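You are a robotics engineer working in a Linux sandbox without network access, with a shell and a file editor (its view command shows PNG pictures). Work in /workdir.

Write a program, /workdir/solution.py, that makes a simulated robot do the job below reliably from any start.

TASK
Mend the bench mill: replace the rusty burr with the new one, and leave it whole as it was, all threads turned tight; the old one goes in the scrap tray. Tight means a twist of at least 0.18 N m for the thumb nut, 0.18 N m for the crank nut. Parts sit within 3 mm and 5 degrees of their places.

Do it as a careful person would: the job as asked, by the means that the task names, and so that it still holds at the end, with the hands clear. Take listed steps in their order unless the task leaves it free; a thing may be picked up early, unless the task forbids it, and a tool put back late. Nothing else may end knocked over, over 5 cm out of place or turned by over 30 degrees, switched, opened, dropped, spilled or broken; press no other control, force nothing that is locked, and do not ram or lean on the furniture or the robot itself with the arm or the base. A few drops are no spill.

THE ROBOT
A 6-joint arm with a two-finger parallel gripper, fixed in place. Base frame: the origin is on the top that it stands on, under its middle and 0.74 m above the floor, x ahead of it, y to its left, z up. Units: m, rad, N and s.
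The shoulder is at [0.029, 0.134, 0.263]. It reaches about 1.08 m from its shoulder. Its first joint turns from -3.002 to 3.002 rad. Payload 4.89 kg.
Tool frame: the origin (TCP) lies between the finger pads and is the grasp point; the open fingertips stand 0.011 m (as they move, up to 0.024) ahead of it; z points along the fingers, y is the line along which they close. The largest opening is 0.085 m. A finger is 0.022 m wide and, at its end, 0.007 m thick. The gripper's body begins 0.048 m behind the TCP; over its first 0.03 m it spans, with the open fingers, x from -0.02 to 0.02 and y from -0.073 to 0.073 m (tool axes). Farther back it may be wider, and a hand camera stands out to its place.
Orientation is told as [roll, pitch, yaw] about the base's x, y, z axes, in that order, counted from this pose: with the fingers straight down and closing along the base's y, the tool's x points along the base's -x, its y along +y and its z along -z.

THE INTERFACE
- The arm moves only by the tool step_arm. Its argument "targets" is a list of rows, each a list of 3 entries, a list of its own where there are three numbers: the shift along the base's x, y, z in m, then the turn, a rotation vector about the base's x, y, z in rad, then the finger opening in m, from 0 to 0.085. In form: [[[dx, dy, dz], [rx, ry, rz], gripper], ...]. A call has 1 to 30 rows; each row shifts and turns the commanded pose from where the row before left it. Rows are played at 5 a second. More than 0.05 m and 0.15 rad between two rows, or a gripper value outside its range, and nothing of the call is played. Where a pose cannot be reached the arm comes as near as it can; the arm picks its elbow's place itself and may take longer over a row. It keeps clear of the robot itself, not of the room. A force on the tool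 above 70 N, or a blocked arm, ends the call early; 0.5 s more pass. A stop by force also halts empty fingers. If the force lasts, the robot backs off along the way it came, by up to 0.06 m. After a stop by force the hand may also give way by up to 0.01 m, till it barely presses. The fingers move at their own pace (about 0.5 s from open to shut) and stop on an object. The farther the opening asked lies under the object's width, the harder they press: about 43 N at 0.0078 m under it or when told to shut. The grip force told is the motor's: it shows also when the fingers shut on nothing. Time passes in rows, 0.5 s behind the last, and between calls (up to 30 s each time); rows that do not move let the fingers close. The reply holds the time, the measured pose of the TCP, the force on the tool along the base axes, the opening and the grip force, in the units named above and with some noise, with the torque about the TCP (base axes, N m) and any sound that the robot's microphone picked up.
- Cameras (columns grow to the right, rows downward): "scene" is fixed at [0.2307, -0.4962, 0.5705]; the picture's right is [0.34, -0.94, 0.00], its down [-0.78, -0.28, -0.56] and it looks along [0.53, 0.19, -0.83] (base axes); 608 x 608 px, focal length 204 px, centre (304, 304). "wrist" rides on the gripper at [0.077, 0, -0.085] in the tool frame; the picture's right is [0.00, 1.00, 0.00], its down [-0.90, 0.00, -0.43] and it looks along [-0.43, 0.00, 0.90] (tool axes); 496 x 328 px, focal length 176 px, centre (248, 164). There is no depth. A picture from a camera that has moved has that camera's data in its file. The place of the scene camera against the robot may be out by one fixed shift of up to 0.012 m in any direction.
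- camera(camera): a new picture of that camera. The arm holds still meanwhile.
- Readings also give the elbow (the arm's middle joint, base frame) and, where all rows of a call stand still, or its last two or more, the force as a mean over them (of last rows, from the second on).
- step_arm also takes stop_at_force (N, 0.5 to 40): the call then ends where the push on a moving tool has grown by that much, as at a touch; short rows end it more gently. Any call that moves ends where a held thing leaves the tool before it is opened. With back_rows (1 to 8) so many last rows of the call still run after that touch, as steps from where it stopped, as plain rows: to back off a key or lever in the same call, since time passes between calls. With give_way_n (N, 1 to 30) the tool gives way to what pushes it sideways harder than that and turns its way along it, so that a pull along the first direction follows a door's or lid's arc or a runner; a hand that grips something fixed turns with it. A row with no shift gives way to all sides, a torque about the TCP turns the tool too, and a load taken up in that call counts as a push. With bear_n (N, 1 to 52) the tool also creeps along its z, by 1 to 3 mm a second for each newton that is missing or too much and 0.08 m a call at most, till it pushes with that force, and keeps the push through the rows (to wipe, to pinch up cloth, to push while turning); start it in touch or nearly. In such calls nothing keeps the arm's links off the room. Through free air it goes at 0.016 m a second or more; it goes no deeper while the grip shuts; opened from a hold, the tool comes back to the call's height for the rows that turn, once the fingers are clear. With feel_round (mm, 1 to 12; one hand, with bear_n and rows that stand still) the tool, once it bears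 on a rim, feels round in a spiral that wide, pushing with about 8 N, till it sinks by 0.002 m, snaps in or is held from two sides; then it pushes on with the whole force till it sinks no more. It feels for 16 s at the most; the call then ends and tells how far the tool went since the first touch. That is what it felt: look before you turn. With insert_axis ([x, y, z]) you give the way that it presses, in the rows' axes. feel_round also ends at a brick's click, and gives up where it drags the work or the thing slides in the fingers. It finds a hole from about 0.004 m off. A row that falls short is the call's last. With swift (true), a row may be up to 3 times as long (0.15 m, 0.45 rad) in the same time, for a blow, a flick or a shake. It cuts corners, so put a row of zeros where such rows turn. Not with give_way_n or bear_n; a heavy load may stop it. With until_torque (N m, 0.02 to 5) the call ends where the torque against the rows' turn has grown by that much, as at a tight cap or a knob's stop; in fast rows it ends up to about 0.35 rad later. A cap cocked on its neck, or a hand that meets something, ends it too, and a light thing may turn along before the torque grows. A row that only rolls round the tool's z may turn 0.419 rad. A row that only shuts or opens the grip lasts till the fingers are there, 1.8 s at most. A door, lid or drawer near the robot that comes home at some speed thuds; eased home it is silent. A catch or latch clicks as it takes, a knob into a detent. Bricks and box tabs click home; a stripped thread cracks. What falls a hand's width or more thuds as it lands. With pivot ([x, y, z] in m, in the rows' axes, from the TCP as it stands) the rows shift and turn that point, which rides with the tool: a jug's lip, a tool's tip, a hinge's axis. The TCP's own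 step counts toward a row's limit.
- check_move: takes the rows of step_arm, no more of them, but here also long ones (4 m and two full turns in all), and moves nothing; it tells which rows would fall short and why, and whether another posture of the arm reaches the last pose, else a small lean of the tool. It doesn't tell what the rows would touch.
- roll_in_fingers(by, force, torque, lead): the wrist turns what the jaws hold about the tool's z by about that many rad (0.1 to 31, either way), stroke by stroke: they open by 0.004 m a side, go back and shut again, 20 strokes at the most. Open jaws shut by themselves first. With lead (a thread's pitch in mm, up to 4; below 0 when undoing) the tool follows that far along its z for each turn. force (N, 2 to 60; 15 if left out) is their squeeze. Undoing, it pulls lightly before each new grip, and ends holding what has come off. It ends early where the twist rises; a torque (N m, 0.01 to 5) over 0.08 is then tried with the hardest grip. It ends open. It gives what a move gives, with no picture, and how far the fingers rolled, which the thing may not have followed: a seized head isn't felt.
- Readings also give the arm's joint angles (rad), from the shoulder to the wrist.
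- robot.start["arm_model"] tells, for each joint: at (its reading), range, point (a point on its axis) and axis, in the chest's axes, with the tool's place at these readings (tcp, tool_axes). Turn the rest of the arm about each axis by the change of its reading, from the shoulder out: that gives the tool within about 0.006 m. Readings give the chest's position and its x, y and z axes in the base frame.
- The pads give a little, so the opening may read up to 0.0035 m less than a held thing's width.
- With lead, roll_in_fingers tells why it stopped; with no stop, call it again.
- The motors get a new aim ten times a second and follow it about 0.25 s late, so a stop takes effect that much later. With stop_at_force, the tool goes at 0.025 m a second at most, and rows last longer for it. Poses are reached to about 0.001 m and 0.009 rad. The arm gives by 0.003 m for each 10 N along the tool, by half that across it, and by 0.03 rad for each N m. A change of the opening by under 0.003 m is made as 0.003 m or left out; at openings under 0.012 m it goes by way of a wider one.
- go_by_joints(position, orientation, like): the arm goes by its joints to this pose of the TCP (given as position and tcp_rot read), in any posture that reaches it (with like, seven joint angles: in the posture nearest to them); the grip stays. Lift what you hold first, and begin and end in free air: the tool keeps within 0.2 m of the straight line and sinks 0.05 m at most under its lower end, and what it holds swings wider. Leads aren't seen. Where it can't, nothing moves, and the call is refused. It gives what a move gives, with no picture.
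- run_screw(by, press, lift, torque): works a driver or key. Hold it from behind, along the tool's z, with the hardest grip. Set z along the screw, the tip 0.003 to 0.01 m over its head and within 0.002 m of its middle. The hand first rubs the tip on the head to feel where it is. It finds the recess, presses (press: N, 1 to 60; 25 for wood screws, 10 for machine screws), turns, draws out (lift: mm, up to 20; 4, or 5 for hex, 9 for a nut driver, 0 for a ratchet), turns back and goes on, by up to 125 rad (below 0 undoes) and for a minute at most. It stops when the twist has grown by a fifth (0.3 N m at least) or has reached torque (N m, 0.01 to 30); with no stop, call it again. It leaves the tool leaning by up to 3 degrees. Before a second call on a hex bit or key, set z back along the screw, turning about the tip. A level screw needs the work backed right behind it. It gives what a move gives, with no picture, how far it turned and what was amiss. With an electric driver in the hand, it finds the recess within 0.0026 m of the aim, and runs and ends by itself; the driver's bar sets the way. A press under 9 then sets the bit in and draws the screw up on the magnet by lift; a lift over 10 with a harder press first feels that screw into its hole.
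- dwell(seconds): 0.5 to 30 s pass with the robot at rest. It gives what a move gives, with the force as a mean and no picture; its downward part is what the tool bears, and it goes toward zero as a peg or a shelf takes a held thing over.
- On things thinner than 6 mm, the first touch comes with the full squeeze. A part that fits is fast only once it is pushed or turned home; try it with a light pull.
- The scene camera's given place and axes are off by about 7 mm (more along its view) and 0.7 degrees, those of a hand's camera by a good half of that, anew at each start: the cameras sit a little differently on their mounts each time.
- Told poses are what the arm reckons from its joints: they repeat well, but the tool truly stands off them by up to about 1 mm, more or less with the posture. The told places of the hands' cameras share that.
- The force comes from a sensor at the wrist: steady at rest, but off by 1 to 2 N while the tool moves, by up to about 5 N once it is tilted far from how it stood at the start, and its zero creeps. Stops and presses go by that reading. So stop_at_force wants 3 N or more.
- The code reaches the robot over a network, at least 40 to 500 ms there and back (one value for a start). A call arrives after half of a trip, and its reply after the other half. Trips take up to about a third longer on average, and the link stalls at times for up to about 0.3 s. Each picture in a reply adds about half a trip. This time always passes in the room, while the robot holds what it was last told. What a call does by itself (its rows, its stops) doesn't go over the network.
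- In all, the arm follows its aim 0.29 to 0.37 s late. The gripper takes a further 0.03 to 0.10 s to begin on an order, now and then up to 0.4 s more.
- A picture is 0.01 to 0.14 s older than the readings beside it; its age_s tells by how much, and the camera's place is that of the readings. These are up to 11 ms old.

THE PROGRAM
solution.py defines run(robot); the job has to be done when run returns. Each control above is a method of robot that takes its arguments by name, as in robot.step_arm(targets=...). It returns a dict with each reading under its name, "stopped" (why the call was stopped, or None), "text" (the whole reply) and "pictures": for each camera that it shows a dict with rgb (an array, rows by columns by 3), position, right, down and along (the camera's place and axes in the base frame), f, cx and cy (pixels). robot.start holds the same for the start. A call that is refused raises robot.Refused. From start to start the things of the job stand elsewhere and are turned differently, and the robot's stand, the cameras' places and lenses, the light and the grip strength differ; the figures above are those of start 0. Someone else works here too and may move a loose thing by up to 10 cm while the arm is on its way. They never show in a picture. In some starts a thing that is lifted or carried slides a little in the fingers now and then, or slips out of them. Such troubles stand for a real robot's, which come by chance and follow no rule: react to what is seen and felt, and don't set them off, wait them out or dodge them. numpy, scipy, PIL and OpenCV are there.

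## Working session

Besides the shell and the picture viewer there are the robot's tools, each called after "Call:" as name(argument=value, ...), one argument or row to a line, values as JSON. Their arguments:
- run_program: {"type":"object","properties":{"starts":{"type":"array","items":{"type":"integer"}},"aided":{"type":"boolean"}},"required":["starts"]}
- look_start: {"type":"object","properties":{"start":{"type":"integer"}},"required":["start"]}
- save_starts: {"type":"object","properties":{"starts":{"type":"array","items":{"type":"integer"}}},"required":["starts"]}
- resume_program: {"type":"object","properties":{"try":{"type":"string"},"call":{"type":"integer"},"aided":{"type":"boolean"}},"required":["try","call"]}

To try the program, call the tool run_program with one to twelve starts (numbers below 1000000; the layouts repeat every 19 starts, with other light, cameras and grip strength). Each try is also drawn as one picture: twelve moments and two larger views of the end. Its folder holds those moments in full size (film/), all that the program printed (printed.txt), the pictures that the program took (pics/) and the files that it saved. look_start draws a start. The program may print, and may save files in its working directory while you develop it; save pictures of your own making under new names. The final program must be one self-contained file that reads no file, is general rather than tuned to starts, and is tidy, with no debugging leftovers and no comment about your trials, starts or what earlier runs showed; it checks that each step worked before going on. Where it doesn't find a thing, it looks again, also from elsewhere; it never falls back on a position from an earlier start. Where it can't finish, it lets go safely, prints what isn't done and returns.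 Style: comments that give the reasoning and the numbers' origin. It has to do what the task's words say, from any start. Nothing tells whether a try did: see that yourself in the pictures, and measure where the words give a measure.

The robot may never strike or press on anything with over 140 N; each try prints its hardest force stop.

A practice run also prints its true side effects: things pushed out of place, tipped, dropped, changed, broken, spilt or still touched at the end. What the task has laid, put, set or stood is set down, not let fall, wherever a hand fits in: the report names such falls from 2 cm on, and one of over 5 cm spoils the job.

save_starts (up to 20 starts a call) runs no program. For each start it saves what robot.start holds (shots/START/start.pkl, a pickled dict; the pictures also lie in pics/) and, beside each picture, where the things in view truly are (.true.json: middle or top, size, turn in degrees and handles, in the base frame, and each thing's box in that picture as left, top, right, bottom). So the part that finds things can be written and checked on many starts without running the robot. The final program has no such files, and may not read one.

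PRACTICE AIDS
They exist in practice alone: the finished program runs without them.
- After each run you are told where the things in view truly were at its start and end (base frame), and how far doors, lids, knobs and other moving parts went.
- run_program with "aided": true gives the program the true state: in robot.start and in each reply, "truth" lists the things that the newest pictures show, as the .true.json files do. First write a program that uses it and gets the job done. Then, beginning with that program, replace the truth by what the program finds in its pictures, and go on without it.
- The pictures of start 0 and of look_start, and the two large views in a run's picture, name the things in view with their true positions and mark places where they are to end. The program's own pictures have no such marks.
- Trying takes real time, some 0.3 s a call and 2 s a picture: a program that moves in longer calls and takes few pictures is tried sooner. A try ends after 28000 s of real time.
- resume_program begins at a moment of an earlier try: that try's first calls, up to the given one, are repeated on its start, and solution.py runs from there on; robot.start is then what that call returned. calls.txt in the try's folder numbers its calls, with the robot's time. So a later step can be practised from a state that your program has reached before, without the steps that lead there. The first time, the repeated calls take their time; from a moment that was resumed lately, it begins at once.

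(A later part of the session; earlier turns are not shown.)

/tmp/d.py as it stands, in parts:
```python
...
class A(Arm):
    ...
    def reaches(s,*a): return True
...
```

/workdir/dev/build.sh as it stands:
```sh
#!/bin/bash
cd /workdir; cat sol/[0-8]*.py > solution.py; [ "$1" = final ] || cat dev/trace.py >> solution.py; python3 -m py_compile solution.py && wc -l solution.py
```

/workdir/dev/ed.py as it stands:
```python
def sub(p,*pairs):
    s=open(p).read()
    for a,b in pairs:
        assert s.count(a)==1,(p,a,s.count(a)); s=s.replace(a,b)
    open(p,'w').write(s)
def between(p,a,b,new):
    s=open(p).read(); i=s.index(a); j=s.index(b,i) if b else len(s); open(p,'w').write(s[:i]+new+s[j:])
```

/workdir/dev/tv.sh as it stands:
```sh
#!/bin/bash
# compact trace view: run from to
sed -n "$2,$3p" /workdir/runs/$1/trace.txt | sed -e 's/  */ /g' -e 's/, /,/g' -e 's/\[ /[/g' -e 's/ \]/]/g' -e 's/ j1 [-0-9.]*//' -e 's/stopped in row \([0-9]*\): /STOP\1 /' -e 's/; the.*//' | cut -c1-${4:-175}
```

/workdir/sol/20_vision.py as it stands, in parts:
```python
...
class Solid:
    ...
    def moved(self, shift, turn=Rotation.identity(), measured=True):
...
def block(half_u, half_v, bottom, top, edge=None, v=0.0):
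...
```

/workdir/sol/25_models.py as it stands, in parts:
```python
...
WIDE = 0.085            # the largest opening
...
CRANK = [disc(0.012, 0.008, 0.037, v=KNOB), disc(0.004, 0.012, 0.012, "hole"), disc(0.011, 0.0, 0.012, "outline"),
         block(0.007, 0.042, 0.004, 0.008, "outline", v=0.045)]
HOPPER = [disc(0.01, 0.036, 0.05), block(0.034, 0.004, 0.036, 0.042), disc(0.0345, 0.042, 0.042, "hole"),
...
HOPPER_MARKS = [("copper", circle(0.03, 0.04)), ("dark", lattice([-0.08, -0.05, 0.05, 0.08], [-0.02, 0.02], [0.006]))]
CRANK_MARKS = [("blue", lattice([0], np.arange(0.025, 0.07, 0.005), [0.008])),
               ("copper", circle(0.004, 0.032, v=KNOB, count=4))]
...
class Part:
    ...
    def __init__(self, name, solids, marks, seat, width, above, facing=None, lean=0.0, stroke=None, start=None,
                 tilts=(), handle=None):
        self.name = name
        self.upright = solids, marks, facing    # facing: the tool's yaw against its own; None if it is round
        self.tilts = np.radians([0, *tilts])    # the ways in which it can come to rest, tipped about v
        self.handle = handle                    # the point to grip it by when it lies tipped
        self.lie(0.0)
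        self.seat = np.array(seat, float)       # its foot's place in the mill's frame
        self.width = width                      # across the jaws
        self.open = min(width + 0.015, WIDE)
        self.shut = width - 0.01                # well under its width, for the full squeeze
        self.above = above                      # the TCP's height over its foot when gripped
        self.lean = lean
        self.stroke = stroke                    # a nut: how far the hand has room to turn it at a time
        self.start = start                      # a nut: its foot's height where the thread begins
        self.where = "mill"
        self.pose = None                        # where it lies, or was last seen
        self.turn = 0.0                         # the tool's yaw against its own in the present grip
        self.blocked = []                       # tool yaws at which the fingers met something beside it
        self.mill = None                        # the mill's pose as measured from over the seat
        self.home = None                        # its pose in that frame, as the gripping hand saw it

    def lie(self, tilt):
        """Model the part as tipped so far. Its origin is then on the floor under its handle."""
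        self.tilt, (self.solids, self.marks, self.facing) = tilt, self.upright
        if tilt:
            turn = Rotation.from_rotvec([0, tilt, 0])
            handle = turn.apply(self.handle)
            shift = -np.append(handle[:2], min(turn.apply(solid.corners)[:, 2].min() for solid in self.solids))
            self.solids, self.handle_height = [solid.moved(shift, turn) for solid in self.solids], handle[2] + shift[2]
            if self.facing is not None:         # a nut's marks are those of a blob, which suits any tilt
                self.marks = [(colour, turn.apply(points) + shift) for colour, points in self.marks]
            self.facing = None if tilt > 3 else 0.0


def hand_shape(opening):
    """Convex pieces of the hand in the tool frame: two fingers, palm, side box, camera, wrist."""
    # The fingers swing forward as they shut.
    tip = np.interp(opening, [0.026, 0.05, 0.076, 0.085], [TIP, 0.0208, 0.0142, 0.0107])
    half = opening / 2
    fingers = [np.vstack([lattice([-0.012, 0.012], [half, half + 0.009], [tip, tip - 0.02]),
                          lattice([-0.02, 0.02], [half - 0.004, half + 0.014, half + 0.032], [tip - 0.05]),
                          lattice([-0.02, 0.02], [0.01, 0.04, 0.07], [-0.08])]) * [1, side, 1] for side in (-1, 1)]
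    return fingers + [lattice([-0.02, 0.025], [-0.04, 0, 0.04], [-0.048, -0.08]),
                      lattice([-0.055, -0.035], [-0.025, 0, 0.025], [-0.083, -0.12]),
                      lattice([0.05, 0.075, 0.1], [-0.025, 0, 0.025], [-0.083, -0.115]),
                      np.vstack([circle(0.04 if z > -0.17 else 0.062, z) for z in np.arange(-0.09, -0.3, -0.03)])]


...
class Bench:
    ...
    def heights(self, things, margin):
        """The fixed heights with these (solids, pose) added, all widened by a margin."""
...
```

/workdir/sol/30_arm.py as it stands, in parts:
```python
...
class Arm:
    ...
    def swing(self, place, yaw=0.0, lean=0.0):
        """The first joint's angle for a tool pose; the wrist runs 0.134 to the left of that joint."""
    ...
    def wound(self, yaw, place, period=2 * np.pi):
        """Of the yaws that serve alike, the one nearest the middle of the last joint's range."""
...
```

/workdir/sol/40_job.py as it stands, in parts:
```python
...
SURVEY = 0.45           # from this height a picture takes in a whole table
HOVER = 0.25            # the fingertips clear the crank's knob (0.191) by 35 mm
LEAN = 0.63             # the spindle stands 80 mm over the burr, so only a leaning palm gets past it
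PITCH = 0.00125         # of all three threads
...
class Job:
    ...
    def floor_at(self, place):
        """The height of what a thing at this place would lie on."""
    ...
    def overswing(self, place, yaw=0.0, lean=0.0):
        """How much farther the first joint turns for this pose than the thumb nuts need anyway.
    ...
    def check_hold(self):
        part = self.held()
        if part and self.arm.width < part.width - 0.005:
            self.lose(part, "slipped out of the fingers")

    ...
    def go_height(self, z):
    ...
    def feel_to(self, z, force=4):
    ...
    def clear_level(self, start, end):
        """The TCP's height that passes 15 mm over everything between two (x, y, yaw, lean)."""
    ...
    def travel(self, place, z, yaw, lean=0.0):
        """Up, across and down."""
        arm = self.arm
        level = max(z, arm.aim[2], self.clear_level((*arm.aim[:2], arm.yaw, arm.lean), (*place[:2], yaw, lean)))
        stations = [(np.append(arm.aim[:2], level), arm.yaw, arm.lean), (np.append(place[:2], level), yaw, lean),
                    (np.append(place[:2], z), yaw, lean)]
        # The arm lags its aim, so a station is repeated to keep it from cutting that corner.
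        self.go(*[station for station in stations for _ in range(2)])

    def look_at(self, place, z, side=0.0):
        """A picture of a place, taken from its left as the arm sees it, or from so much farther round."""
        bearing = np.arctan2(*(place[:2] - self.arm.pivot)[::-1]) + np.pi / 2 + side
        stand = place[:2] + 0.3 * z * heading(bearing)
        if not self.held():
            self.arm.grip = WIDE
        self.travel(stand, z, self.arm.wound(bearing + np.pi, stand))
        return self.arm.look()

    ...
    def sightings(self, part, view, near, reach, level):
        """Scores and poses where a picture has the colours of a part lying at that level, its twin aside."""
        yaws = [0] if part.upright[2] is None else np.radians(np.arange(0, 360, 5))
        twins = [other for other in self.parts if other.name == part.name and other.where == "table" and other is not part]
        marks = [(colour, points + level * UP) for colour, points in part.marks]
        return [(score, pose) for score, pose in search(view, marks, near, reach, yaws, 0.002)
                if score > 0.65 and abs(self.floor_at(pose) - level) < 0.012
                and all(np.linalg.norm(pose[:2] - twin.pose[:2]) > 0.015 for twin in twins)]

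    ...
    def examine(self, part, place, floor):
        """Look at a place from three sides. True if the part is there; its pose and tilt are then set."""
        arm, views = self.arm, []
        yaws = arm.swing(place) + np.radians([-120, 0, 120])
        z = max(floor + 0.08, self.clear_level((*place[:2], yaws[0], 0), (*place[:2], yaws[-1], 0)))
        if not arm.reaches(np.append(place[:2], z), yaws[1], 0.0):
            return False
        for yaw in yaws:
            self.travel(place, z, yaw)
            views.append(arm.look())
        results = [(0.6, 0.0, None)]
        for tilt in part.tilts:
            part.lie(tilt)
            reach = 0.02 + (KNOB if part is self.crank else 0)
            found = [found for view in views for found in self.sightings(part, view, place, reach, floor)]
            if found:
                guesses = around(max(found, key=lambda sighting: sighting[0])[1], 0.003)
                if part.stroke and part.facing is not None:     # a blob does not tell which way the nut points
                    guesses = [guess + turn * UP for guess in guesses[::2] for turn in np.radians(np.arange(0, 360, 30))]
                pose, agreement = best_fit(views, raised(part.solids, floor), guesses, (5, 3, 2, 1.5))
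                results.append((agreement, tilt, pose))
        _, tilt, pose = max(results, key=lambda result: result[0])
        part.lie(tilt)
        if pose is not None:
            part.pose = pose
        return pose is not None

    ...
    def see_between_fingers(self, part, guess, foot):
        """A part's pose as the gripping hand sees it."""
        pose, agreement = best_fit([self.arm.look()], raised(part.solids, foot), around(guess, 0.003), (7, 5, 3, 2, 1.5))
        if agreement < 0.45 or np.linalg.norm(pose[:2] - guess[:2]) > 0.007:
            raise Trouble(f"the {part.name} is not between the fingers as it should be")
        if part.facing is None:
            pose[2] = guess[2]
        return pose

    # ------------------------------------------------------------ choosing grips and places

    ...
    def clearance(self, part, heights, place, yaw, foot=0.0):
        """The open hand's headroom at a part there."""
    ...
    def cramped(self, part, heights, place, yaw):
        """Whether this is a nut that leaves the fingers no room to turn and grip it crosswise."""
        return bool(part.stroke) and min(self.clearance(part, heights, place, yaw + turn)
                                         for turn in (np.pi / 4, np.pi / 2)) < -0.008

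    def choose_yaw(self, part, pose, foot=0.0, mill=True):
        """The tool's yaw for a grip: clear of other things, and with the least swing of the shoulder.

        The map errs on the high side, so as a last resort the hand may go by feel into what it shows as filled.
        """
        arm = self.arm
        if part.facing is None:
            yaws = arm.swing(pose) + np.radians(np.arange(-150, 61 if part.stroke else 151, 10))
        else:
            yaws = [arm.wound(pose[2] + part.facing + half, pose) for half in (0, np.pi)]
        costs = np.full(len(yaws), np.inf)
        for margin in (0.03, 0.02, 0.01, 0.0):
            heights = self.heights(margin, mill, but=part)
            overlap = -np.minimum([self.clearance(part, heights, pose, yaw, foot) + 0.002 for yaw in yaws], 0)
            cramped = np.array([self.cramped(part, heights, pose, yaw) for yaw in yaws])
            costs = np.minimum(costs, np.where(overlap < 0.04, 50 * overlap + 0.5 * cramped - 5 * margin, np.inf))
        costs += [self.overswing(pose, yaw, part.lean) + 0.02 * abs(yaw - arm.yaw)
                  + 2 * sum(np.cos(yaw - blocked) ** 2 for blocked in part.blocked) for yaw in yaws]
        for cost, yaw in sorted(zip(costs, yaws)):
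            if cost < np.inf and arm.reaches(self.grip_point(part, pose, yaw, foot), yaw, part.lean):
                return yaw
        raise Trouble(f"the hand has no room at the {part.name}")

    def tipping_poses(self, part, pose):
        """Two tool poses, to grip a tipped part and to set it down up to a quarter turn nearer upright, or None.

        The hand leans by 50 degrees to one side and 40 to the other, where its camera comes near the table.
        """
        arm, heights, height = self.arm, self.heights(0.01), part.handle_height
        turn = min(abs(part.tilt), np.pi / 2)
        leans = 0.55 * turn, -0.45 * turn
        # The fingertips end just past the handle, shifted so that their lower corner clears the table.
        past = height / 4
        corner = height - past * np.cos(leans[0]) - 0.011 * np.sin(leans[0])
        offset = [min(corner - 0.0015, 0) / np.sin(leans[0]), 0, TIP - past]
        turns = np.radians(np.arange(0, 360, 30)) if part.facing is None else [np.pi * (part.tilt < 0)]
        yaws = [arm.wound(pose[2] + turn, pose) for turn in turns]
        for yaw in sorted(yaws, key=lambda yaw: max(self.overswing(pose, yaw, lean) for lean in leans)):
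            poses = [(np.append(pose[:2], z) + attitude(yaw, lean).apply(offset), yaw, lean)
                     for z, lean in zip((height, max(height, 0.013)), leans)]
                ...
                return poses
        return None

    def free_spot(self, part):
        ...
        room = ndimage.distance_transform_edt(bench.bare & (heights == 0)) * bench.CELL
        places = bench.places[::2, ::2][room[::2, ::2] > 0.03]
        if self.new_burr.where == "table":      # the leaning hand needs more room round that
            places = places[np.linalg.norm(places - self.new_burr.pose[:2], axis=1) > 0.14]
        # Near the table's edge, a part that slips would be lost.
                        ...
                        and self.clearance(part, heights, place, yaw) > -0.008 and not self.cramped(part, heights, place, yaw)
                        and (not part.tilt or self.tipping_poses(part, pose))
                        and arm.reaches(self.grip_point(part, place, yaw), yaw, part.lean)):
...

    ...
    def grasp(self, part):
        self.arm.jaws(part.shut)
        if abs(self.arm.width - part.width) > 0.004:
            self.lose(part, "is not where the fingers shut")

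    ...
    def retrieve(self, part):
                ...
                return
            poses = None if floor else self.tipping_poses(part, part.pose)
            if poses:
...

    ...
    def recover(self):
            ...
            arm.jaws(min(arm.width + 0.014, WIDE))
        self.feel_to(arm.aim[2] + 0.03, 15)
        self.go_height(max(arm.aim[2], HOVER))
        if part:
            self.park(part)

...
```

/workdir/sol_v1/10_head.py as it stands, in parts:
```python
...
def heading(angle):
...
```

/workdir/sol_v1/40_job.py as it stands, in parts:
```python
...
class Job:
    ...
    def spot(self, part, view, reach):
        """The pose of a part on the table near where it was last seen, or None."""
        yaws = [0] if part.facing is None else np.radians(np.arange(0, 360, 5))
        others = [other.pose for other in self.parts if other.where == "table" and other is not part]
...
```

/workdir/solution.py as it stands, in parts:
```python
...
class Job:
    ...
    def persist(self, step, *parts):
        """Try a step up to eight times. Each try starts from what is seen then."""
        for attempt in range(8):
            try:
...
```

```bash
cd /workdir && python3 - <<'E'
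exec(open('dev/ed.py').read())
sub('sol/25_models.py',
('block(0.007, 0.042, 0.004, 0.008, "outline", v=0.045)]','block(0.0068, 0.042, 0.0, 0.006, "outline", v=0.045)]'),
('np.arange(0.025, 0.07, 0.005), [0.008])','np.arange(0.025, 0.07, 0.005), [0.006])'),
('''        self.upright = solids, marks, facing    # facing: the tool's yaw against its own; None if it is round
        self.tilts = np.radians([0, *tilts])    # the ways in which it can come to rest, tipped about v
        self.handle = handle                    # the point to grip it by when it lies tipped
        self.lie(0.0)
        self.seat = np.array(seat, float)       # its foot's place in the mill's frame
        self.width = width                      # across the jaws
        self.open = min(width + 0.015, WIDE)
        self.shut = width - 0.01                # well under its width, for the full squeeze
''','''        self.upright = solids, marks
        self.facing = facing                    # the tool's yaw against its own; None if it is round
        self.tilts = np.radians([0, *tilts])    # the ways in which it can come to rest, tipped about v
        self.handle = handle                    # the point to grip it by when it lies tipped
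        self.seat = np.array(seat, float)       # its foot's place in the mill's frame
        self.width = width                      # across the jaws
        self.open = min(width + 0.015, WIDE)
'''),
('''        self.home = None                        # its pose in that frame, as the gripping hand saw it
''','''        self.home = None                        # its pose in that frame, as the gripping hand saw it
        self.lie(0.0)
'''))
between('sol/25_models.py','    def lie(self, tilt):','def hand_shape','''    def lie(self, tilt):
        """Model the part as tipped so far. Its origin is then on the floor under its handle."""
        self.tilt, (self.solids, self.marks) = tilt, self.upright
        # The jaws may read 3.5 mm under a held thing's width, and may catch a tipped nut end to end.
        self.least = 0.012 if tilt else self.width - 0.004
        self.shut = self.least - 0.006          # well under its width, for the full squeeze
        if tilt:
            turn = Rotation.from_rotvec([0, tilt, 0])
            handle = turn.apply(self.handle)
            shift = -np.append(handle[:2], min(turn.apply(solid.corners)[:, 2].min() for solid in self.solids))
            self.solids, self.handle_height = [solid.moved(shift, turn) for solid in self.solids], handle[2] + shift[2]
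            if self.facing is not None:         # a nut's marks are those of a blob, which suits any tilt
                self.marks = [(colour, turn.apply(points) + shift) for colour, points in self.marks]

    @property
    def on_side(self):
        return 0 < abs(self.tilt) < 3


''')
J='sol/40_job.py'
sub(J,
('''LEAN = 0.63 ''','''REACH = 0.78            # so far out from its first joint the arm still gets up to SURVEY
LEAN = 0.63 '''),
('if part and self.arm.width < part.width - 0.005:','if part and self.arm.width < part.least - 0.001:'),
('''        level = max(z, arm.aim[2], self.clear_level((*arm.aim[:2], arm.yaw, arm.lean), (*place[:2], yaw, lean)))
        stations = [(np.append(arm.aim[:2], level), arm.yaw, arm.lean), (np.append(place[:2], level), yaw, lean),
                    (np.append(place[:2], z), yaw, lean)]
''','''        level = self.clear_level((*arm.aim[:2], arm.yaw, arm.lean), (*place[:2], yaw, lean))
        stations = [(np.append(arm.aim[:2], max(arm.aim[2], level)), arm.yaw, arm.lean),
                    (np.append(place[:2], max(z, level)), yaw, lean), (np.append(place[:2], z), yaw, lean)]
'''),
('''        stand = place[:2] + 0.3 * z * heading(bearing)
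''','''        out = place[:2] + 0.3 * z * heading(bearing) - self.arm.pivot
        stand = self.arm.pivot + out * min(1, REACH / np.linalg.norm(out))
'''),
("yaws = [0] if part.upright[2] is None else","yaws = [0] if part.facing is None else"),
("abs(self.floor_at(pose) - level) < 0.012","abs(self.floor_at(pose) - level) < 0.005"),
("if not arm.reaches(np.append(place[:2], z), yaws[1], 0.0):","if not arm.reaches(np.append(place[:2], max(z, HOVER)), yaws[1], 0.0):"),
("results = [(0.6, 0.0, None)]","results = [(0.55, 0.0, None)]"),
("if part.stroke and part.facing is not None:     # a blob","if part.stroke and part.on_side:        # a blob"),
('''                results.append((agreement, tilt, pose))
''','''                # Upright is the one reading that ends the search, so it needs the most proof.
                if abs(self.floor_at(pose) - floor) < 0.005 and (tilt or agreement > 0.75):
                    results.append((agreement, tilt, pose))
'''),
('''        return bool(part.stroke) and min(self.clearance(part, heights, place, yaw + turn)
                                         for turn in (np.pi / 4, np.pi / 2)) < -0.008
''','''        turns = (np.pi / 4, np.pi / 2) if part.stroke and not part.tilt else ()
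        return any(self.clearance(part, heights, place, yaw + turn) < -0.008 for turn in turns)
'''),
('''        if part.facing is None:
            yaws = arm.swing(pose) + np.radians(np.arange(-150, 61 if part.stroke else 151, 10))
        else:
            yaws = [arm.wound(pose[2] + part.facing + half, pose) for half in (0, np.pi)]
''','''        facing = 0.0 if part.on_side else part.facing
        if part.facing is None:
            yaws = arm.swing(pose) + np.radians(np.arange(-150, 61 if part.stroke else 151, 10))
        else:
            yaws = [arm.wound(pose[2] + facing + half, pose) for half in (0, np.pi)]
'''),
('''        costs += [self.overswing(pose, yaw, part.lean) + 0.02 * abs(yaw - arm.yaw)
''','''        costs += [self.overswing(pose, yaw, part.lean) + 0.02 * abs(yaw - arm.yaw) + part.on_side * abs(np.sin(yaw - pose[2]))
'''),
("def tipping_poses(self, part, pose):","def tipping_poses(self, part, pose, heights):"),
("arm, heights, height = self.arm, self.heights(0.01), part.handle_height","arm, height = self.arm, part.handle_height"),
('''        turns = np.radians(np.arange(0, 360, 30)) if part.facing is None else [np.pi * (part.tilt < 0)]
        yaws = [arm.wound(pose[2] + turn, pose) for turn in turns]
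''','''        yaws = [pose[2] + np.pi * (part.tilt < 0)] if part.on_side else np.radians(np.arange(0, 360, 15))
        yaws = [arm.wound(yaw, pose) for yaw in yaws]
'''),
("places = bench.places[::2, ::2][room[::2, ::2] > 0.03]\n","places = bench.places[::2, ::2][room[::2, ::2] > 0.03]\n        places = places[np.linalg.norm(places - arm.pivot, axis=1) < REACH]\n"),
("self.tipping_poses(part, pose))","self.tipping_poses(part, pose, heights))"),
("self.tipping_poses(part, part.pose)","self.tipping_poses(part, part.pose, self.heights(0.01))"),
("        if abs(self.arm.width - part.width) > 0.004:\n            self.lose","        if not part.least <= self.arm.width <= part.width + 0.004:\n            self.lose"),
('''        self.feel_to(arm.aim[2] + 0.03, 15)
        self.go_height(max(arm.aim[2], HOVER))
''','''        if arm.aim[2] < HOVER - 0.005:
            self.feel_to(arm.aim[2] + 0.03, 15)
            self.go_height(max(arm.aim[2], HOVER))
'''),
)
E
grep -n 'facing' sol/40_job.py
```

```text
31:        self.crank = Part("crank", CRANK, CRANK_MARKS, (0, 0, 0.154), 0.023, 0.0265, facing=-np.pi / 2,
36:        self.hopper = Part("hopper", HOPPER, HOPPER_MARKS, (0, 0, 0.098), 0.076, 0.049, facing=0.0)
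219:        yaws = [0] if part.facing is None else np.radians(np.arange(0, 360, 5))
311:        if part.facing is None:
336:        facing = 0.0 if part.on_side else part.facing
337:        if part.facing is None:
340:            yaws = [arm.wound(pose[2] + facing + half, pose) for half in (0, np.pi)]
438:            if part.facing is not None:
439:                change = wrap(pose[2] + part.facing - yaw, np.pi)
504:        return self.arm.wound(self.mill[2] + (part.facing or 0.0), placed(part.seat, self.mill), period)
694:        if part.facing is not None:
```

```bash
cd /workdir && dev/build.sh && sed -i 's/for attempt in range(8):/for attempt in range(3):/' solution.py && cat dev/exp.py >> solution.py && cat >> solution.py <<'E'
_THROWS=[[(0.05,0.95,None),(0.2,0,(0.0,-0.10)),(0.22,0,(0.055,0.035))],[(0.07,0.9,None),(0.2,0,None)],[(0.2,0,(0.04,0.085)),(0.06,0.9,None),(0.2,0,(0.072,-0.04))],[(0.2,0,(-0.11,0.0)),(0.15,0,None)]]
E
python3 -m py_compile solution.py
```

```text
1412 solution.py
```

Call:
run_program(
  starts=[100,101],
  aided=true,
)

```text
start 100: the program ran to its end; ended at 1707 s after 1029 calls; force stops 1, the hardest at 117 N; side effects: burr hopper is still touched; picture: runs/027_start100/film.png
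truly, at the start (base frame, m): bench mill middle [0.481, -0.373, 0.089], turned 24.0 degrees; grinding cone middle [0.481, -0.373, 0.086], turned 24.0 degrees; burr middle [0.175, -0.312, 0.011], turned -39.0 degrees; copper hopper middle [0.481, -0.373, 0.123], turned 24.0 degrees; mill crank middle [0.464, -0.334, 0.173], turned 114.0 degrees; thumb nut middle [0.415, -0.402, 0.112], turned 24.0 degrees; thumb nut middle [0.547, -0.344, 0.112], turned 24.0 degrees; crank nut middle [0.481, -0.373, 0.174], turned 24.0 degrees; burr scrap top [0.702, -0.38, 0.004], turned 0.0 degrees
truly, at the end (base frame, m): bench mill middle [0.48, -0.371, 0.089], turned 24.0 degrees; grinding cone middle [0.48, -0.371, 0.086], turned 24.0 degrees; burr middle [0.176, -0.311, 0.011], turned -39.0 degrees; copper hopper middle [0.48, -0.372, 0.123], turned 24.0 degrees; thumb nut middle [0.164, -0.348, 0.008], turned -135.0 degrees; thumb nut middle [0.542, -0.395, 0.088], turned 19.0 degrees; crank nut middle [0.522, -0.464, 0.008], turned -126.0 degrees; rusty burr middle [0.48, -0.371, 0.087], turned 24.0 degrees; burr scrap top [0.702, -0.38, 0.004], turned 0.0 degrees; scrap tray middle [0.702, -0.38, 0.013], turned 0.0 degrees; white grounds cup middle [0.587, -0.595, 0.019], turned -14.0 degrees; leaflet middle [0.646, -0.099, 0.133], turned 18.0 degrees
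Trouble: the fingers met something on the way down to the crank nut.
Trouble: the fingers met something on the way down to the crank nut.
Trouble: the fingers met something on the way down to the crank nut.
Trouble: the thumb nut does not stay in its place.
Trouble: the thumb nut has to be moved into the open first.
Trouble: the arm did not get to where it was sent.
Trouble: the fingers met something on the way down to the thumb nut.
Trouble: the fingers met something on the way down to the thumb nut.
Trouble: the fingers met something on the way down to the thumb nut.
Trouble: the fingers met something on the way down to the thumb nut.
Trouble: the fingers met something on the way down to the thumb nut.
Trouble: the fingers met something on the way down to the thumb nut.

start 101: the program ran to its end; ended at 2150 s after 1024 calls; force stops 0; side effects: burr nut1 was dropped, not set down; burr nut0 was dropped, not set down; picture: runs/027_start101/film.png
truly, at the start (base frame, m): bench mill middle [0.498, -0.336, 0.089], turned -24.0 degrees; grinding cone middle [0.498, -0.336, 0.086], turned -24.0 degrees; burr middle [0.371, -0.507, 0.011], turned -25.0 degrees; copper hopper middle [0.498, -0.336, 0.123], turned -24.0 degrees; mill crank middle [0.515, -0.297, 0.172], turned 66.0 degrees; thumb nut middle [0.432, -0.307, 0.112], turned -24.0 degrees; thumb nut middle [0.564, -0.365, 0.112], turned -24.0 degrees; crank nut middle [0.498, -0.336, 0.174], turned -24.0 degrees; rusty burr middle [0.498, -0.336, 0.087], turned -24.0 degrees; burr scrap top [0.752, -0.33, 0.004], turned 0.0 degrees; leaflet middle [0.726, -0.003, 0.133], turned -2.0 degrees
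truly, at the end (base frame, m): 
Trouble: the crank nut is nowhere to be seen.
Trouble: the crank nut is nowhere to be seen.
Trouble: the crank nut is nowhere to be seen.
Trouble: the hand has no room at the crank.
Trouble: the hand has no room at the crank.
Trouble: the hand has no room at the crank.
Trouble: the fingers met something on the way down to the thumb nut.
Trouble: the fingers met something on the way down to the thumb nut.
Trouble: the fingers met something on the way down to the thumb nut.
```

```bash
cd /workdir; for r in 027_start100 027_start101; do echo "--- $r"; grep -n '@@\|!!\|passed its limit' runs/$r/trace.txt | grep -v thrown | cut -c1-250 | head -80; done
```

```text
--- 027_start100
90:@@ throw crank nut 0.05 0.95
123:@@ examine #71 crank nut floor 0.0 True tilt 180 [ 453.5 -530.5    0. ] [0.73, 0.49, 0.5, 1.0] truth [([0.454, -0.53, 0.008], 40.0, 180)]
158:@@ examine #226 crank nut floor 0.0 True tilt 180 [ 341.  -253.6    0. ] [0.73, 0.56, 0.62, 0.95] truth []
194:@@ examine #246 crank nut floor 0.0 True tilt 90 [ 340.5 -252.8   77.2] [0.44, 0.52, 0.7, 0.45] truth [([0.34, -0.255, 0.012], -13.0, 90)]
230:@@ examine #265 crank nut floor 0.0 True tilt 0 [ 340.7 -252.8    0. ] [0.96, 0.61, 0.63, 0.82] truth [([0.341, -0.253, 0.008], -80.0, 0)]
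242:@@ throw crank nut 0.2 0
275:@@ examine #286 crank nut floor 0.0 True tilt 0 [ 522.1 -464.2    0. ] [1.0, 0.56, 0.62, 0.8] truth [([0.522, -0.464, 0.008], -126.0, 0)]
284:!! TROUBLE the fingers met something on the way down to the crank nut
294:!! TROUBLE the fingers met something on the way down to the crank nut
304:!! TROUBLE the fingers met something on the way down to the crank nut
305:!! TROUBLE eight tries at a step failed
306:@@ FAILED eight tries at a step failed
329:!! TROUBLE the arm did not get to where it was sent
330:@@ FAILED the arm did not get to where it was sent
412:@@ throw thumb nut 0.2 0
445:@@ examine #417 thumb nut floor 0.0 True tilt 0 [ 483.1 -279.     0. ] [0.9, 0.72, 0.67, 0.78] truth [([0.415, -0.401, 0.112], 24.0, 0), ([0.483, -0.278, 0.008], 12.0, 0)]
479:@@ examine #429 thumb nut floor 0.0 True tilt 0 [ 482.9 -278.9    0. ] [0.9, 0.67, 0.68, 0.76] truth [([0.415, -0.401, 0.112], 24.0, 0), ([0.483, -0.278, 0.008], 12.0, 0)]
512:@@ examine #441 thumb nut floor 0.0 True tilt 0 [ 483.  -278.7    0. ] [0.88, 0.72, 0.62, 0.78] truth [([0.415, -0.401, 0.112], 24.0, 0), ([0.483, -0.278, 0.008], 12.0, 0)]
545:@@ examine #453 thumb nut floor 0.0 True tilt 0 [ 483.2 -278.6    0. ] [0.85, 0.66, 0.64, 0.8] truth [([0.415, -0.401, 0.112], 24.0, 0), ([0.483, -0.278, 0.008], 12.0, 0)]
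551:!! TROUBLE the thumb nut does not stay in its place
585:@@ examine #472 thumb nut floor 0.0 True tilt 0 [ 482.9 -278.9    0. ] [0.89, 0.63, 0.58, 0.74] truth [([0.415, -0.401, 0.112], 24.0, 0), ([0.483, -0.278, 0.008], 12.0, 0)]
618:@@ examine #484 thumb nut floor 0.0 True tilt 0 [ 482.9 -278.8    0. ] [0.86, 0.64, 0.64, 0.78] truth [([0.415, -0.401, 0.112], 24.0, 0), ([0.483, -0.278, 0.008], 12.0, 0)]
651:@@ examine #496 thumb nut floor 0.0 True tilt 0 [ 483.  -278.7    0. ] [0.91, 0.64, 0.64, 0.78] truth [([0.415, -0.401, 0.112], 24.0, 0), ([0.483, -0.278, 0.008], 12.0, 0)]
659:!! TROUBLE the thumb nut has to be moved into the open first
676:@@ throw thumb nut 0.06 0.9
705:@@ examine #530 thumb nut floor 0.076 False tilt 0 [ 620.8 -254.1   59.9] [] truth [([0.415, -0.401, 0.112], 24.0, 0), ([0.604, -0.226, 0.008], 19.0, 180)]
734:@@ examine #540 thumb nut floor 0.0 True tilt 180 [ 604.5 -226.7    0. ] [0.67, 0.58, 0.59, 0.99] truth [([0.415, -0.401, 0.112], 24.0, 0), ([0.604, -0.226, 0.008], 19.0, 180)]
747:#582 1008.5 go<travel [378.5 -54.5 223.3] [0.171, -0.014, -2.38] F [0.6, 0.2, 0.2] Mz -0.02 w 0.0851 j1 -0.55  stopped in row 8: the force on the tool passed its limit at 117 N (the readings are from a  
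748:!! TROUBLE the arm did not get to where it was sent
779:@@ examine #594 thumb nut floor 0.0 True tilt 180 [360.1 -93.2   0. ] [0.59, 0.55, 0.52, 0.92] truth [([0.415, -0.401, 0.112], 24.0, 0), ([0.36, -0.093, 0.008], 12.0, 180)]
815:@@ examine #613 thumb nut floor 0.0 True tilt 90 [359.7 -91.3  12.1] [0.56, 0.6, 0.64, 0.52] truth [([0.415, -0.401, 0.112], 24.0, 0), ([0.361, -0.094, 0.012], 1.0, 90)]
850:@@ examine #633 thumb nut floor 0.0 True tilt 90 [358.6 -91.8 166.9] [0.48, 0.59, 0.78, 0.56] truth [([0.415, -0.401, 0.112], 24.0, 0), ([0.361, -0.092, 0.012], 77.0, 90)]
890:@@ examine #790 thumb nut floor 0.0 True tilt 90 [ 400.3 -553.7  140.4] [0.52, 0.54, 0.78, 0.47] truth [([0.415, -0.401, 0.112], 24.0, 0), ([0.403, -0.555, 0.012], 50.0, 90)]
926:@@ examine #809 thumb nut floor 0.0 True tilt 0 [ 400.  -553.7    0. ] [0.97, 0.51, 0.48, 0.67] truth [([0.415, -0.401, 0.112], 24.0, 0), ([0.4, -0.553, 0.008], 28.0, 0)]
938:@@ throw thumb nut 0.2 0
967:@@ examine #830 thumb nut floor 0.0 False tilt 0 [ 562.6 -380.2   50.9] [] truth [([0.415, -0.401, 0.112], 24.0, 0), ([0.542, -0.395, 0.088], 19.0, 90)]
991:@@ examine #838 thumb nut floor 0.076 True tilt 90 [ 543.5 -397.9  289. ] [0.56, 0.62, 0.68, 0.5] truth [([0.415, -0.401, 0.112], 24.0, 0), ([0.542, -0.395, 0.088], 19.0, 90)]
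994:!! TROUBLE the fingers met something on the way down to the thumb nut
1025:@@ examine #853 thumb nut floor 0.076 True tilt 90 [ 546.4 -391.2  117.6] [0.48, 0.57, 0.7, 0.44] truth [([0.415, -0.401, 0.112], 24.0, 0), ([0.542, -0.395, 0.088], 19.0, 90)]
1028:!! TROUBLE the fingers met something on the way down to the thumb nut
1059:@@ examine #868 thumb nut floor 0.076 True tilt 90 [ 546.9 -390.9  118.3] [0.48, 0.56, 0.67, 0.47] truth [([0.415, -0.401, 0.112], 24.0, 0), ([0.542, -0.395, 0.088], 19.0, 90)]
1062:!! TROUBLE the fingers met something on the way down to the thumb nut
1063:!! TROUBLE eight tries at a step failed
1064:@@ FAILED eight tries at a step failed
1146:@@ throw thumb nut 0.2 0
1179:@@ examine #961 thumb nut floor 0.0 False tilt 0 [ 380.2 -417.    25.9] [0.27, 0.39, 0.47, 0.34] truth [([0.164, -0.348, 0.008], -135.0, 0), ([0.542, -0.395, 0.088], 19.0, 90)]
1203:@@ examine #969 thumb nut floor 0.076 True tilt 90 [ 542.7 -397.1  108.9] [0.54, 0.59, 0.62, 0.51] truth [([0.164, -0.348, 0.008], -135.0, 0), ([0.542, -0.395, 0.088], 19.0, 90)]
1206:!! TROUBLE the fingers met something on the way down to the thumb nut
1237:@@ examine #984 thumb nut floor 0.076 True tilt 90 [ 543.1 -398.   288.9] [0.49, 0.62, 0.68, 0.49] truth [([0.164, -0.348, 0.008], -135.0, 0), ([0.542, -0.395, 0.088], 19.0, 90)]
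1240:!! TROUBLE the fingers met something on the way down to the thumb nut
1271:@@ examine #999 thumb nut floor 0.076 True tilt 90 [ 542.7 -397.9  289.5] [0.48, 0.57, 0.66, 0.46] truth [([0.164, -0.348, 0.008], -135.0, 0), ([0.542, -0.395, 0.088], 19.0, 90)]
1274:!! TROUBLE the fingers met something on the way down to the thumb nut
1275:!! TROUBLE eight tries at a step failed
1276:@@ FAILED eight tries at a step failed
--- 027_start101
92:@@ throw crank nut 0.05 0.95
125:@@ examine #73 crank nut floor 0.0 True tilt 180 [ 651.5 -240.1    0. ] [0.71, 0.59, 0.59, 1.0] truth [([0.651, -0.24, 0.008], 98.0, 180)]
160:@@ examine #248 crank nut floor 0.0 True tilt 180 [ 677.5 -196.8   -0. ] [0.63, 0.52, 0.56, 0.98] truth []
196:@@ examine #268 crank nut floor 0.0 True tilt 90 [ 676.7 -195.4  163.1] [0.52, 0.56, 0.92, 0.46] truth [([0.679, -0.196, 0.012], 75.0, 90)]
232:@@ examine #287 crank nut floor 0.0 True tilt 0 [ 675.7 -195.7    0. ] [0.96, 0.54, 0.58, 0.61] truth [([0.676, -0.195, 0.008], 50.0, 0)]
245:@@ throw crank nut 0.2 0
275:@@ examine #310 crank nut floor 0.0 False tilt 0 [ 456.5 -427.5   -0.9] [] truth []
299:@@ examine #318 crank nut floor 0.0 False tilt 0 [ 456.5 -427.5   -0.9] [0.22, 0.31, 0.4, 0.24] truth []
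323:@@ examine #326 crank nut floor 0.10400000000000001 False tilt 0 [ 456.5 -427.5   -0.9] [0.24, 0.31, 0.45, 0.3] truth []
352:@@ examine #336 crank nut floor 0.0 False tilt 0 [ 456.5 -427.5   -0.9] [0.23, 0.29, 0.37, 0.22] truth []
376:@@ examine #344 crank nut floor 0.10400000000000001 False tilt 0 [ 456.5 -427.5   -0.9] [0.18, 0.33, 0.26, 0.18] truth []
396:@@ examine #352 crank nut floor 0.076 False tilt 0 [ 456.5 -427.5   -0.9] [] truth []
403:@@ examine #356 crank nut floor 0.0 False tilt 0 [ 456.5 -427.5   -0.9] [] truth []
426:@@ examine #363 crank nut floor 0.10400000000000001 False tilt 0 [ 456.5 -427.5   -0.9] [0.17, 0.27, 0.38, 0.18] truth []
460:@@ examine #375 crank nut floor 0.0 False tilt 0 [ 456.5 -427.5   -0.9] [0.26, 0.28, 0.49, 0.25] truth []
461:!! TROUBLE the crank nut is nowhere to be seen
493:@@ examine #388 crank nut floor 0.0 False tilt 0 [ 456.5 -427.5   -0.9] [0.28, 0.33, 0.38, 0.23] truth []
517:@@ examine #396 crank nut floor 0.0 False tilt 0 [ 456.5 -427.5   -0.9] [0.27, 0.3, 0.33, 0.29] truth []
541:@@ examine #404 crank nut floor 0.10400000000000001 False tilt 0 [ 456.5 -427.5   -0.9] [0.29, 0.35, 0.32, 0.31] truth []
570:@@ examine #414 crank nut floor 0.10400000000000001 False tilt 0 [ 456.5 -427.5   -0.9] [0.17, 0.29, 0.3, 0.17] truth []
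590:@@ examine #422 crank nut floor 0.076 False tilt 0 [ 456.5 -427.5   -0.9] [] truth []
597:@@ examine #426 crank nut floor 0.0 False tilt 0 [ 456.5 -427.5   -0.9] [] truth []
630:@@ examine #437 crank nut floor 0.10400000000000001 False tilt 0 [ 456.5 -427.5   -0.9] [0.22, 0.24, 0.48, 0.21] truth []
631:!! TROUBLE the crank nut is nowhere to be seen
663:@@ examine #450 crank nut floor 0.0 False tilt 0 [ 456.5 -427.5   -0.9] [0.24, 0.33, 0.37, 0.25] truth []
687:@@ examine #458 crank nut floor 0.0 False tilt 0 [ 456.5 -427.5   -0.9] [0.19, 0.33, 0.38, 0.27] truth []
711:@@ examine #466 crank nut floor 0.10400000000000001 False tilt 0 [ 456.5 -427.5   -0.9] [0.25, 0.31, 0.47, 0.31] truth []
740:@@ examine #476 crank nut floor 0.10400000000000001 False tilt 0 [ 456.5 -427.5   -0.9] [0.16, 0.29, 0.3, 0.18] truth []
760:@@ examine #484 crank nut floor 0.0 False tilt 0 [ 456.5 -427.5   -0.9] [] truth []
767:@@ examine #488 crank nut floor 0.0 False tilt 0 [ 456.5 -427.5   -0.9] [] truth []
790:@@ examine #495 crank nut floor 0.10400000000000001 False tilt 0 [ 456.5 -427.5   -0.9] [0.28, 0.33, 0.33, 0.23] truth []
824:@@ examine #507 crank nut floor 0.0 False tilt 0 [ 456.5 -427.5   -0.9] [0.24, 0.26, 0.47, 0.22] truth []
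825:!! TROUBLE the crank nut is nowhere to be seen
826:!! TROUBLE eight tries at a step failed
827:@@ FAILED eight tries at a step failed
851:@@ throw crank 0.07 0.9
886:@@ examine #539 crank floor 0.0 True tilt -86 [ 465.5 -232.4  117.3] [0.45, 0.31, 0.83] truth []
887:!! TROUBLE the hand has no room at the crank
921:@@ examine #552 crank floor 0.0 True tilt -86 [ 465.5 -232.1  117.1] [0.48, 0.31, 0.82] truth []
922:!! TROUBLE the hand has no room at the crank
955:@@ examine #564 crank floor 0.0 True tilt -86 [ 465.4 -232.3  117.2] [0.43, 0.31, 0.79] truth []
956:!! TROUBLE the hand has no room at the crank
957:!! TROUBLE eight tries at a step failed
958:@@ FAILED eight tries at a step failed
1040:@@ throw thumb nut 0.2 0
1073:@@ examine #654 thumb nut floor 0.0 True tilt 90 [ 474.8 -214.3   13.7] [0.64, 0.66, 0.78, 0.58] truth []
1077:!! TROUBLE the fingers met something on the way down to the thumb nut
1104:@@ examine #670 thumb nut floor 0.076 False tilt 0 [ 474.8 -214.3   13.7] [] truth []
1128:@@ examine #678 thumb nut floor 0.0 True tilt 90 [ 475.5 -214.9  191.3] [0.65, 0.66, 0.76, 0.69] truth []
1131:!! TROUBLE the fingers met something on the way down to the thumb nut
1162:@@ examine #693 thumb nut floor 0.0 True tilt 90 [ 475.2 -213.9  195. ] [0.65, 0.67, 0.77, 0.57] truth []
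1165:!! TROUBLE the fingers met something on the way down to the thumb nut
1166:!! TROUBLE eight tries at a step failed
1167:@@ FAILED eight tries at a step failed
1249:@@ throw thumb nut 0.2 0
1282:@@ examine #786 thumb nut floor 0.0 True tilt 180 [ 332.7 -205.     0. ] [0.63, 0.48, 0.58, 0.9] truth []
1318:@@ examine #805 thumb nut floor 0.0 True tilt 90 [ 330.5 -206.   175.8] [0.56, 0.61, 0.65, 0.62] truth []
1353:@@ examine #854 thumb nut floor 0.0 True tilt 90 [401.1 -55.5  28.1] [0.61, 0.66, 0.87, 0.6] truth []
1389:@@ examine #875 thumb nut floor 0.0 True tilt 90 [412.9 -60.7 264.5] [0.6, 0.66, 0.68, 0.56] truth []
1424:@@ examine #897 thumb nut floor 0.0 True tilt 90 [419.1 -54.3 141.1] [0.65, 0.7, 0.72, 0.62] truth []
1459:@@ examine #917 thumb nut floor 0.0 True tilt 90 [417.1 -54.5  68.1] [0.56, 0.69, 0.85, 0.55] truth []
1495:@@ examine #940 thumb nut floor 0.0 True tilt 90 [417.9 -56.9 117.5] [0.65, 0.76, 0.79, 0.6] truth []
1531:@@ examine #959 thumb nut floor 0.0 True tilt 0 [417.3 -57.1   0. ] [0.97, 0.59, 0.63, 0.71] truth []
1543:@@ throw thumb nut 0.15 0
1576:@@ examine #980 thumb nut floor 0.0 True tilt 0 [417.5 -57.2   0. ] [0.97, 0.59, 0.61, 0.7] truth []
```

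```bash
cd /workdir && dev/tv.sh 027_start100 275 331 200 | grep -v 'search'| cut -c1-170 | head -60; echo; dev/tv.sh 027_start100 734 752 260 | grep -v 'best_fit\|search'
```

```text
@@ examine #286 crank nut floor 0.0 True tilt 0 [522.1 -464.2 0.] [1.0,0.56,0.62,0.8] truth [([0.522,-0.464,0.008],-126.0,0)]
== pick crank nut
#288 389.8 go<travel [522.6 -463.8 165.3] [-0.002,0.0,-2.639] F [0.9,0.0,0.1] Mz 0.02 w 0.0502 
#289 392.6 go<travel [521.7 -464.2 86.2] [0.003,-0.003,2.847] F [0.6,0.5,0.3] Mz 0.02 w 0.0502 
#290 PIC pick<persist
 best_fit spot<pick [521.5 -464.3 0.] 1.0
#291 395.3 go<travel [521.1 -464.1 76.6] [0.003,-0.003,2.847] F [0.5,-0.2,0.1] Mz 0.02 w 0.0399 
#292 398.2 feel_to<feel_to [521.9 -465.3 50.4] [0.002,-0.003,2.845] F [0.8,-0.4,-0.5] Mz -0.02 w 0.0399 stop_at_force STOP11 the force on the tool changed by as much as w
!! TROUBLE the fingers met something on the way down to the crank nut
#293 399.4 recover<persist [521.3 -464.3 51.4] [-0.002,-0.004,2.845] F [0.9,-1.3,2.3] Mz -0.03 w 0.0535 
#294 402.4 feel_to<feel_to [520.9 -464. 81.] [0.004,-0.004,2.845] F [0.1,0.4,-0.3] Mz 0.0 w 0.0541 stop_at_force 
#295 403.9 go<go_height [521.6 -464.1 251.] [0.004,-0.004,2.846] F [0.3,0.2,-0.8] Mz -0.01 w 0.0541 
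#297 408.6 go<travel [520.8 -463.5 86.4] [-0.003,0.0,-1.866] F [0.5,0.1,0.0] Mz 0.0 w 0.0502 
#298 PIC pick<persist ('mill crank',[0.462,-0.333,0.168],115.0,7)
 best_fit spot<pick [522. -464.1 0.] 0.86
#299 411.3 go<travel [521.4 -462.9 77.1] [-0.003,0.0,-1.866] F [0.4,-0.5,0.1] Mz 0.01 w 0.0396 
#300 415.2 feel_to<feel_to [521.5 -463.8 36.6] [-0.003,0.002,-1.866] F [0.8,0.5,-0.3] Mz 0.01 w 0.0399 stop_at_force STOP16 the force on the tool changed by as much as wa
!! TROUBLE the fingers met something on the way down to the crank nut
#301 416.4 recover<persist [522.9 -464.9 36.2] [-0.007,0.005,-1.859] F [7.3,-7.0,-1.7] Mz 0.2 w 0.0528 
#302 419.2 feel_to<feel_to [521. -462.7 66.3] [-0.002,0.0,-1.866] F [0.6,0.3,0.0] Mz -0.01 w 0.0541 stop_at_force 
#303 421.0 go<go_height [521.3 -462.8 249.8] [-0.002,0.0,-1.866] F [0.5,0.1,-0.4] Mz 0.0 w 0.0541 
#305 425.6 go<travel [521.6 -463.5 86.] [0.002,0.0,2.846] F [0.0,0.1,0.0] Mz 0.01 w 0.0502 
#306 PIC pick<persist ('bench mill',[0.48,-0.373,0.089],24.0,0) ('grinding cone',[0.48,-0.372,0.086],24.0,0) ('copper hopper',[0.48,-0.373,0.123],24.0,0) ('thumb nut',[0.
 best_fit spot<pick [521.6 -464.4 0.] 1.0
#307 428.3 go<travel [521.1 -463.8 75.9] [0.002,-0.002,2.846] F [0.6,0.0,0.2] Mz 0.03 w 0.0399 
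#308 431.3 feel_to<feel_to [521.7 -465. 49.5] [0.002,-0.002,2.845] F [1.3,-1.3,-1.1] Mz -0.04 w 0.0396 stop_at_force STOP12 the force on the tool changed by as much as wa
!! TROUBLE the fingers met something on the way down to the crank nut
!! TROUBLE eight tries at a step failed
@@ FAILED eight tries at a step failed
== take_off crank
#309 437.1 go<travel [480.5 -371.9 250.5] [-0.005,0.002,-1.147] F [0.9,-0.3,-0.3] Mz 0.0 w 0.0851 
#310 PIC hover<take_off ('bench mill',[0.48,-0.372,0.089],24.0,0) ('copper hopper',[0.48,-0.372,0.123],24.0,0) ('thumb nut',[0.415,-0.401,0.112],24.0,0) ('thumb nut',[0.5
 fit hover<take_off [481. -373.4 24.2] -> [480.69 -372.4 24.34] 0.87 
#311 439.0 go<reach_in [480.8 -371. 250.2] [-0.005,0.002,-1.147] F [1.0,-0.4,-0.3] Mz 0.0 w 0.038 
#312 444.6 feel_to<feel_to [480.7 -371.1 181.4] [-0.005,0.002,-1.147] F [0.7,0.5,-0.1] Mz 0.01 w 0.038 stop_at_force 
#313 445.8 grasp<take_off [480.2 -371.5 181.5] [-0.007,0.002,-1.146] F [-2.0,-0.7,0.2] Mz 0.01 w 0.0221 
#314 448.3 feel_to<feel_to [480.3 -371.1 207.1] [-0.005,0.002,-1.147] F [0.3,0.5,-1.3] Mz -0.02 w 0.0221 stop_at_force 
#315 449.3 go<go_height [480.4 -371.2 217.4] [-0.005,0.0,-1.147] F [0.8,0.3,-1.2] Mz -0.01 w 0.0221 
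#317 452.7 go<travel [380.1 -272.5 71.8] [0.0,0.003,-1.026] F [0.8,0.1,-0.7] Mz 0.01 w 0.0221 
#318 456.9 feel_to<feel_to [380.8 -272.9 26.7] [0.0,0.003,-1.026] F [0.7,0.1,0.7] Mz 0.0 w 0.0221 stop_at_force STOP18 the force on the tool changed by as much as was ask
#319 458.1 set_down<park [380.8 -272.9 26.6] [0.0,0.003,-1.026] F [0.6,0.3,0.4] Mz 0.02 w 0.038 
#320 459.3 go<go_height [380.7 -272.2 76.8] [0.0,0.003,-1.026] F [0.7,0.2,-0.4] Mz 0.0 w 0.038 
== pick crank
#322 461.7 go<travel [380.2 -272.9 86.2] [0.0,0.003,-1.026] F [0.8,0.7,-0.4] Mz 0.0 w 0.0479 
#323 PIC pick<persist ('mill crank',[0.358,-0.238,0.019],123.0,0)
 best_fit spot<pick [381.6 -274. 33.2] 0.91
#324 464.2 go<travel [381.2 -273.2 76.5] [-0.005,-0.002,-0.996] F [0.6,0.6,-0.1] Mz 0.02 w 0.038 
#325 468.4 feel_to<feel_to [381.5 -273.6 26.1] [-0.005,0.0,-0.996] F [1.0,0.2,0.0] Mz 0.02 w 0.038 stop_at_force 
#326 469.5 grasp<take [381.5 -273.6 26.1] [-0.005,-0.002,-0.996] F [0.7,0.1,-0.2] Mz 0.01 w 0.0221 
#327 474.8 go<travel [381.4 -274.7 78.3] [-0.003,0.909,0.532] F [-0.1,1.8,0.7] Mz 0.16 w 0.0221 STOP22 the arm was blocked (forearm on something outside)
!! TROUBLE the arm did not get to where it was sent
@@ FAILED the arm did not get to where it was sent
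== take_off thumb nut

@@ examine #540 thumb nut floor 0.0 True tilt 180 [604.5 -226.7 0.] [0.67,0.58,0.59,0.99] truth [([0.415,-0.401,0.112],24.0,0),([0.604,-0.226,0.008],19.0,180)]
#542 977.4 go<travel [604.3 -225.8 76.6] [0.003,-0.005,0.428] F [0.8,0.0,0.7] Mz 0.01 w 0.0399 
#543 981.6 feel_to<feel_to [604.4 -226. 26.6] [0.003,-0.005,0.428] F [0.4,-0.3,0.5] Mz 0.01 w 0.0399 stop_at_force 
#544 982.8 grasp<take [604.4 -225.9 26.6] [0.002,-0.005,0.428] F [0.4,0.1,0.9] Mz 0.01 w 0.0261 
#575 994.1 go<travel [360.3 -92.7 71.8] [0.002,0.002,0.31] F [0.5,0.0,0.1] Mz -0.01 w 0.0261 
#576 998.2 feel_to<feel_to [360.7 -92.8 25.9] [0.004,0.002,0.31] F [0.5,0.4,-0.2] Mz -0.01 w 0.0257 stop_at_force STOP17 the force on the tool changed by as much as was asked
#577 999.4 set_down<park [360.7 -92.8 26.] [0.004,0.002,0.31] F [0.3,0.6,0.3] Mz -0.02 w 0.0396 
#578 1000.6 go<go_height [360.6 -92.8 77.3] [0.0,0.0,0.31] F [0.7,0.2,0.3] Mz 0.0 w 0.0396 
#579 1005.8 go<travel [386.9 -7.7 300.6] [0.0,-0.004,-1.873] F [0.2,0.0,-0.2] Mz -0.03 w 0.0851 
#580 PIC look_at<lookouts ('thumb nut',[0.36,-0.093,0.008],12.0,180) ('leaflet',[0.638,-0.06,0.133],15.0,0)
#582 1008.5 go<travel [378.5 -54.5 223.3] [0.171,-0.014,-2.38] F [0.6,0.2,0.2] Mz -0.02 w 0.0851 STOP8 the force on the tool passed its limit at 117 N (the readings are from a 
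!! TROUBLE the arm did not get to where it was sent
#583 1009.5 recover<persist [378.9 -53.8 224.3] [0.114,0.0,-2.372] F [0.1,-0.8,0.1] Mz -0.01 w 0.0851 
#584 1012.5 feel_to<feel_to [378.6 -53.6 254.7] [-0.057,0.002,-2.381] F [0.2,0.3,-0.1] Mz -0.02 w 0.0851 stop_at_force 
#585 1013.5 go<go_height [378.7 -53.7 254.7] [-0.057,0.002,-2.381] F [0.1,0.3,0.3] Mz -0.03 w 0.0851 
#586 1016.0 go<travel [387.7 -6.5 301.9] [-0.055,0.016,-1.866] F [0.3,-0.5,0.2] Mz -0.02 w 0.0851 
```

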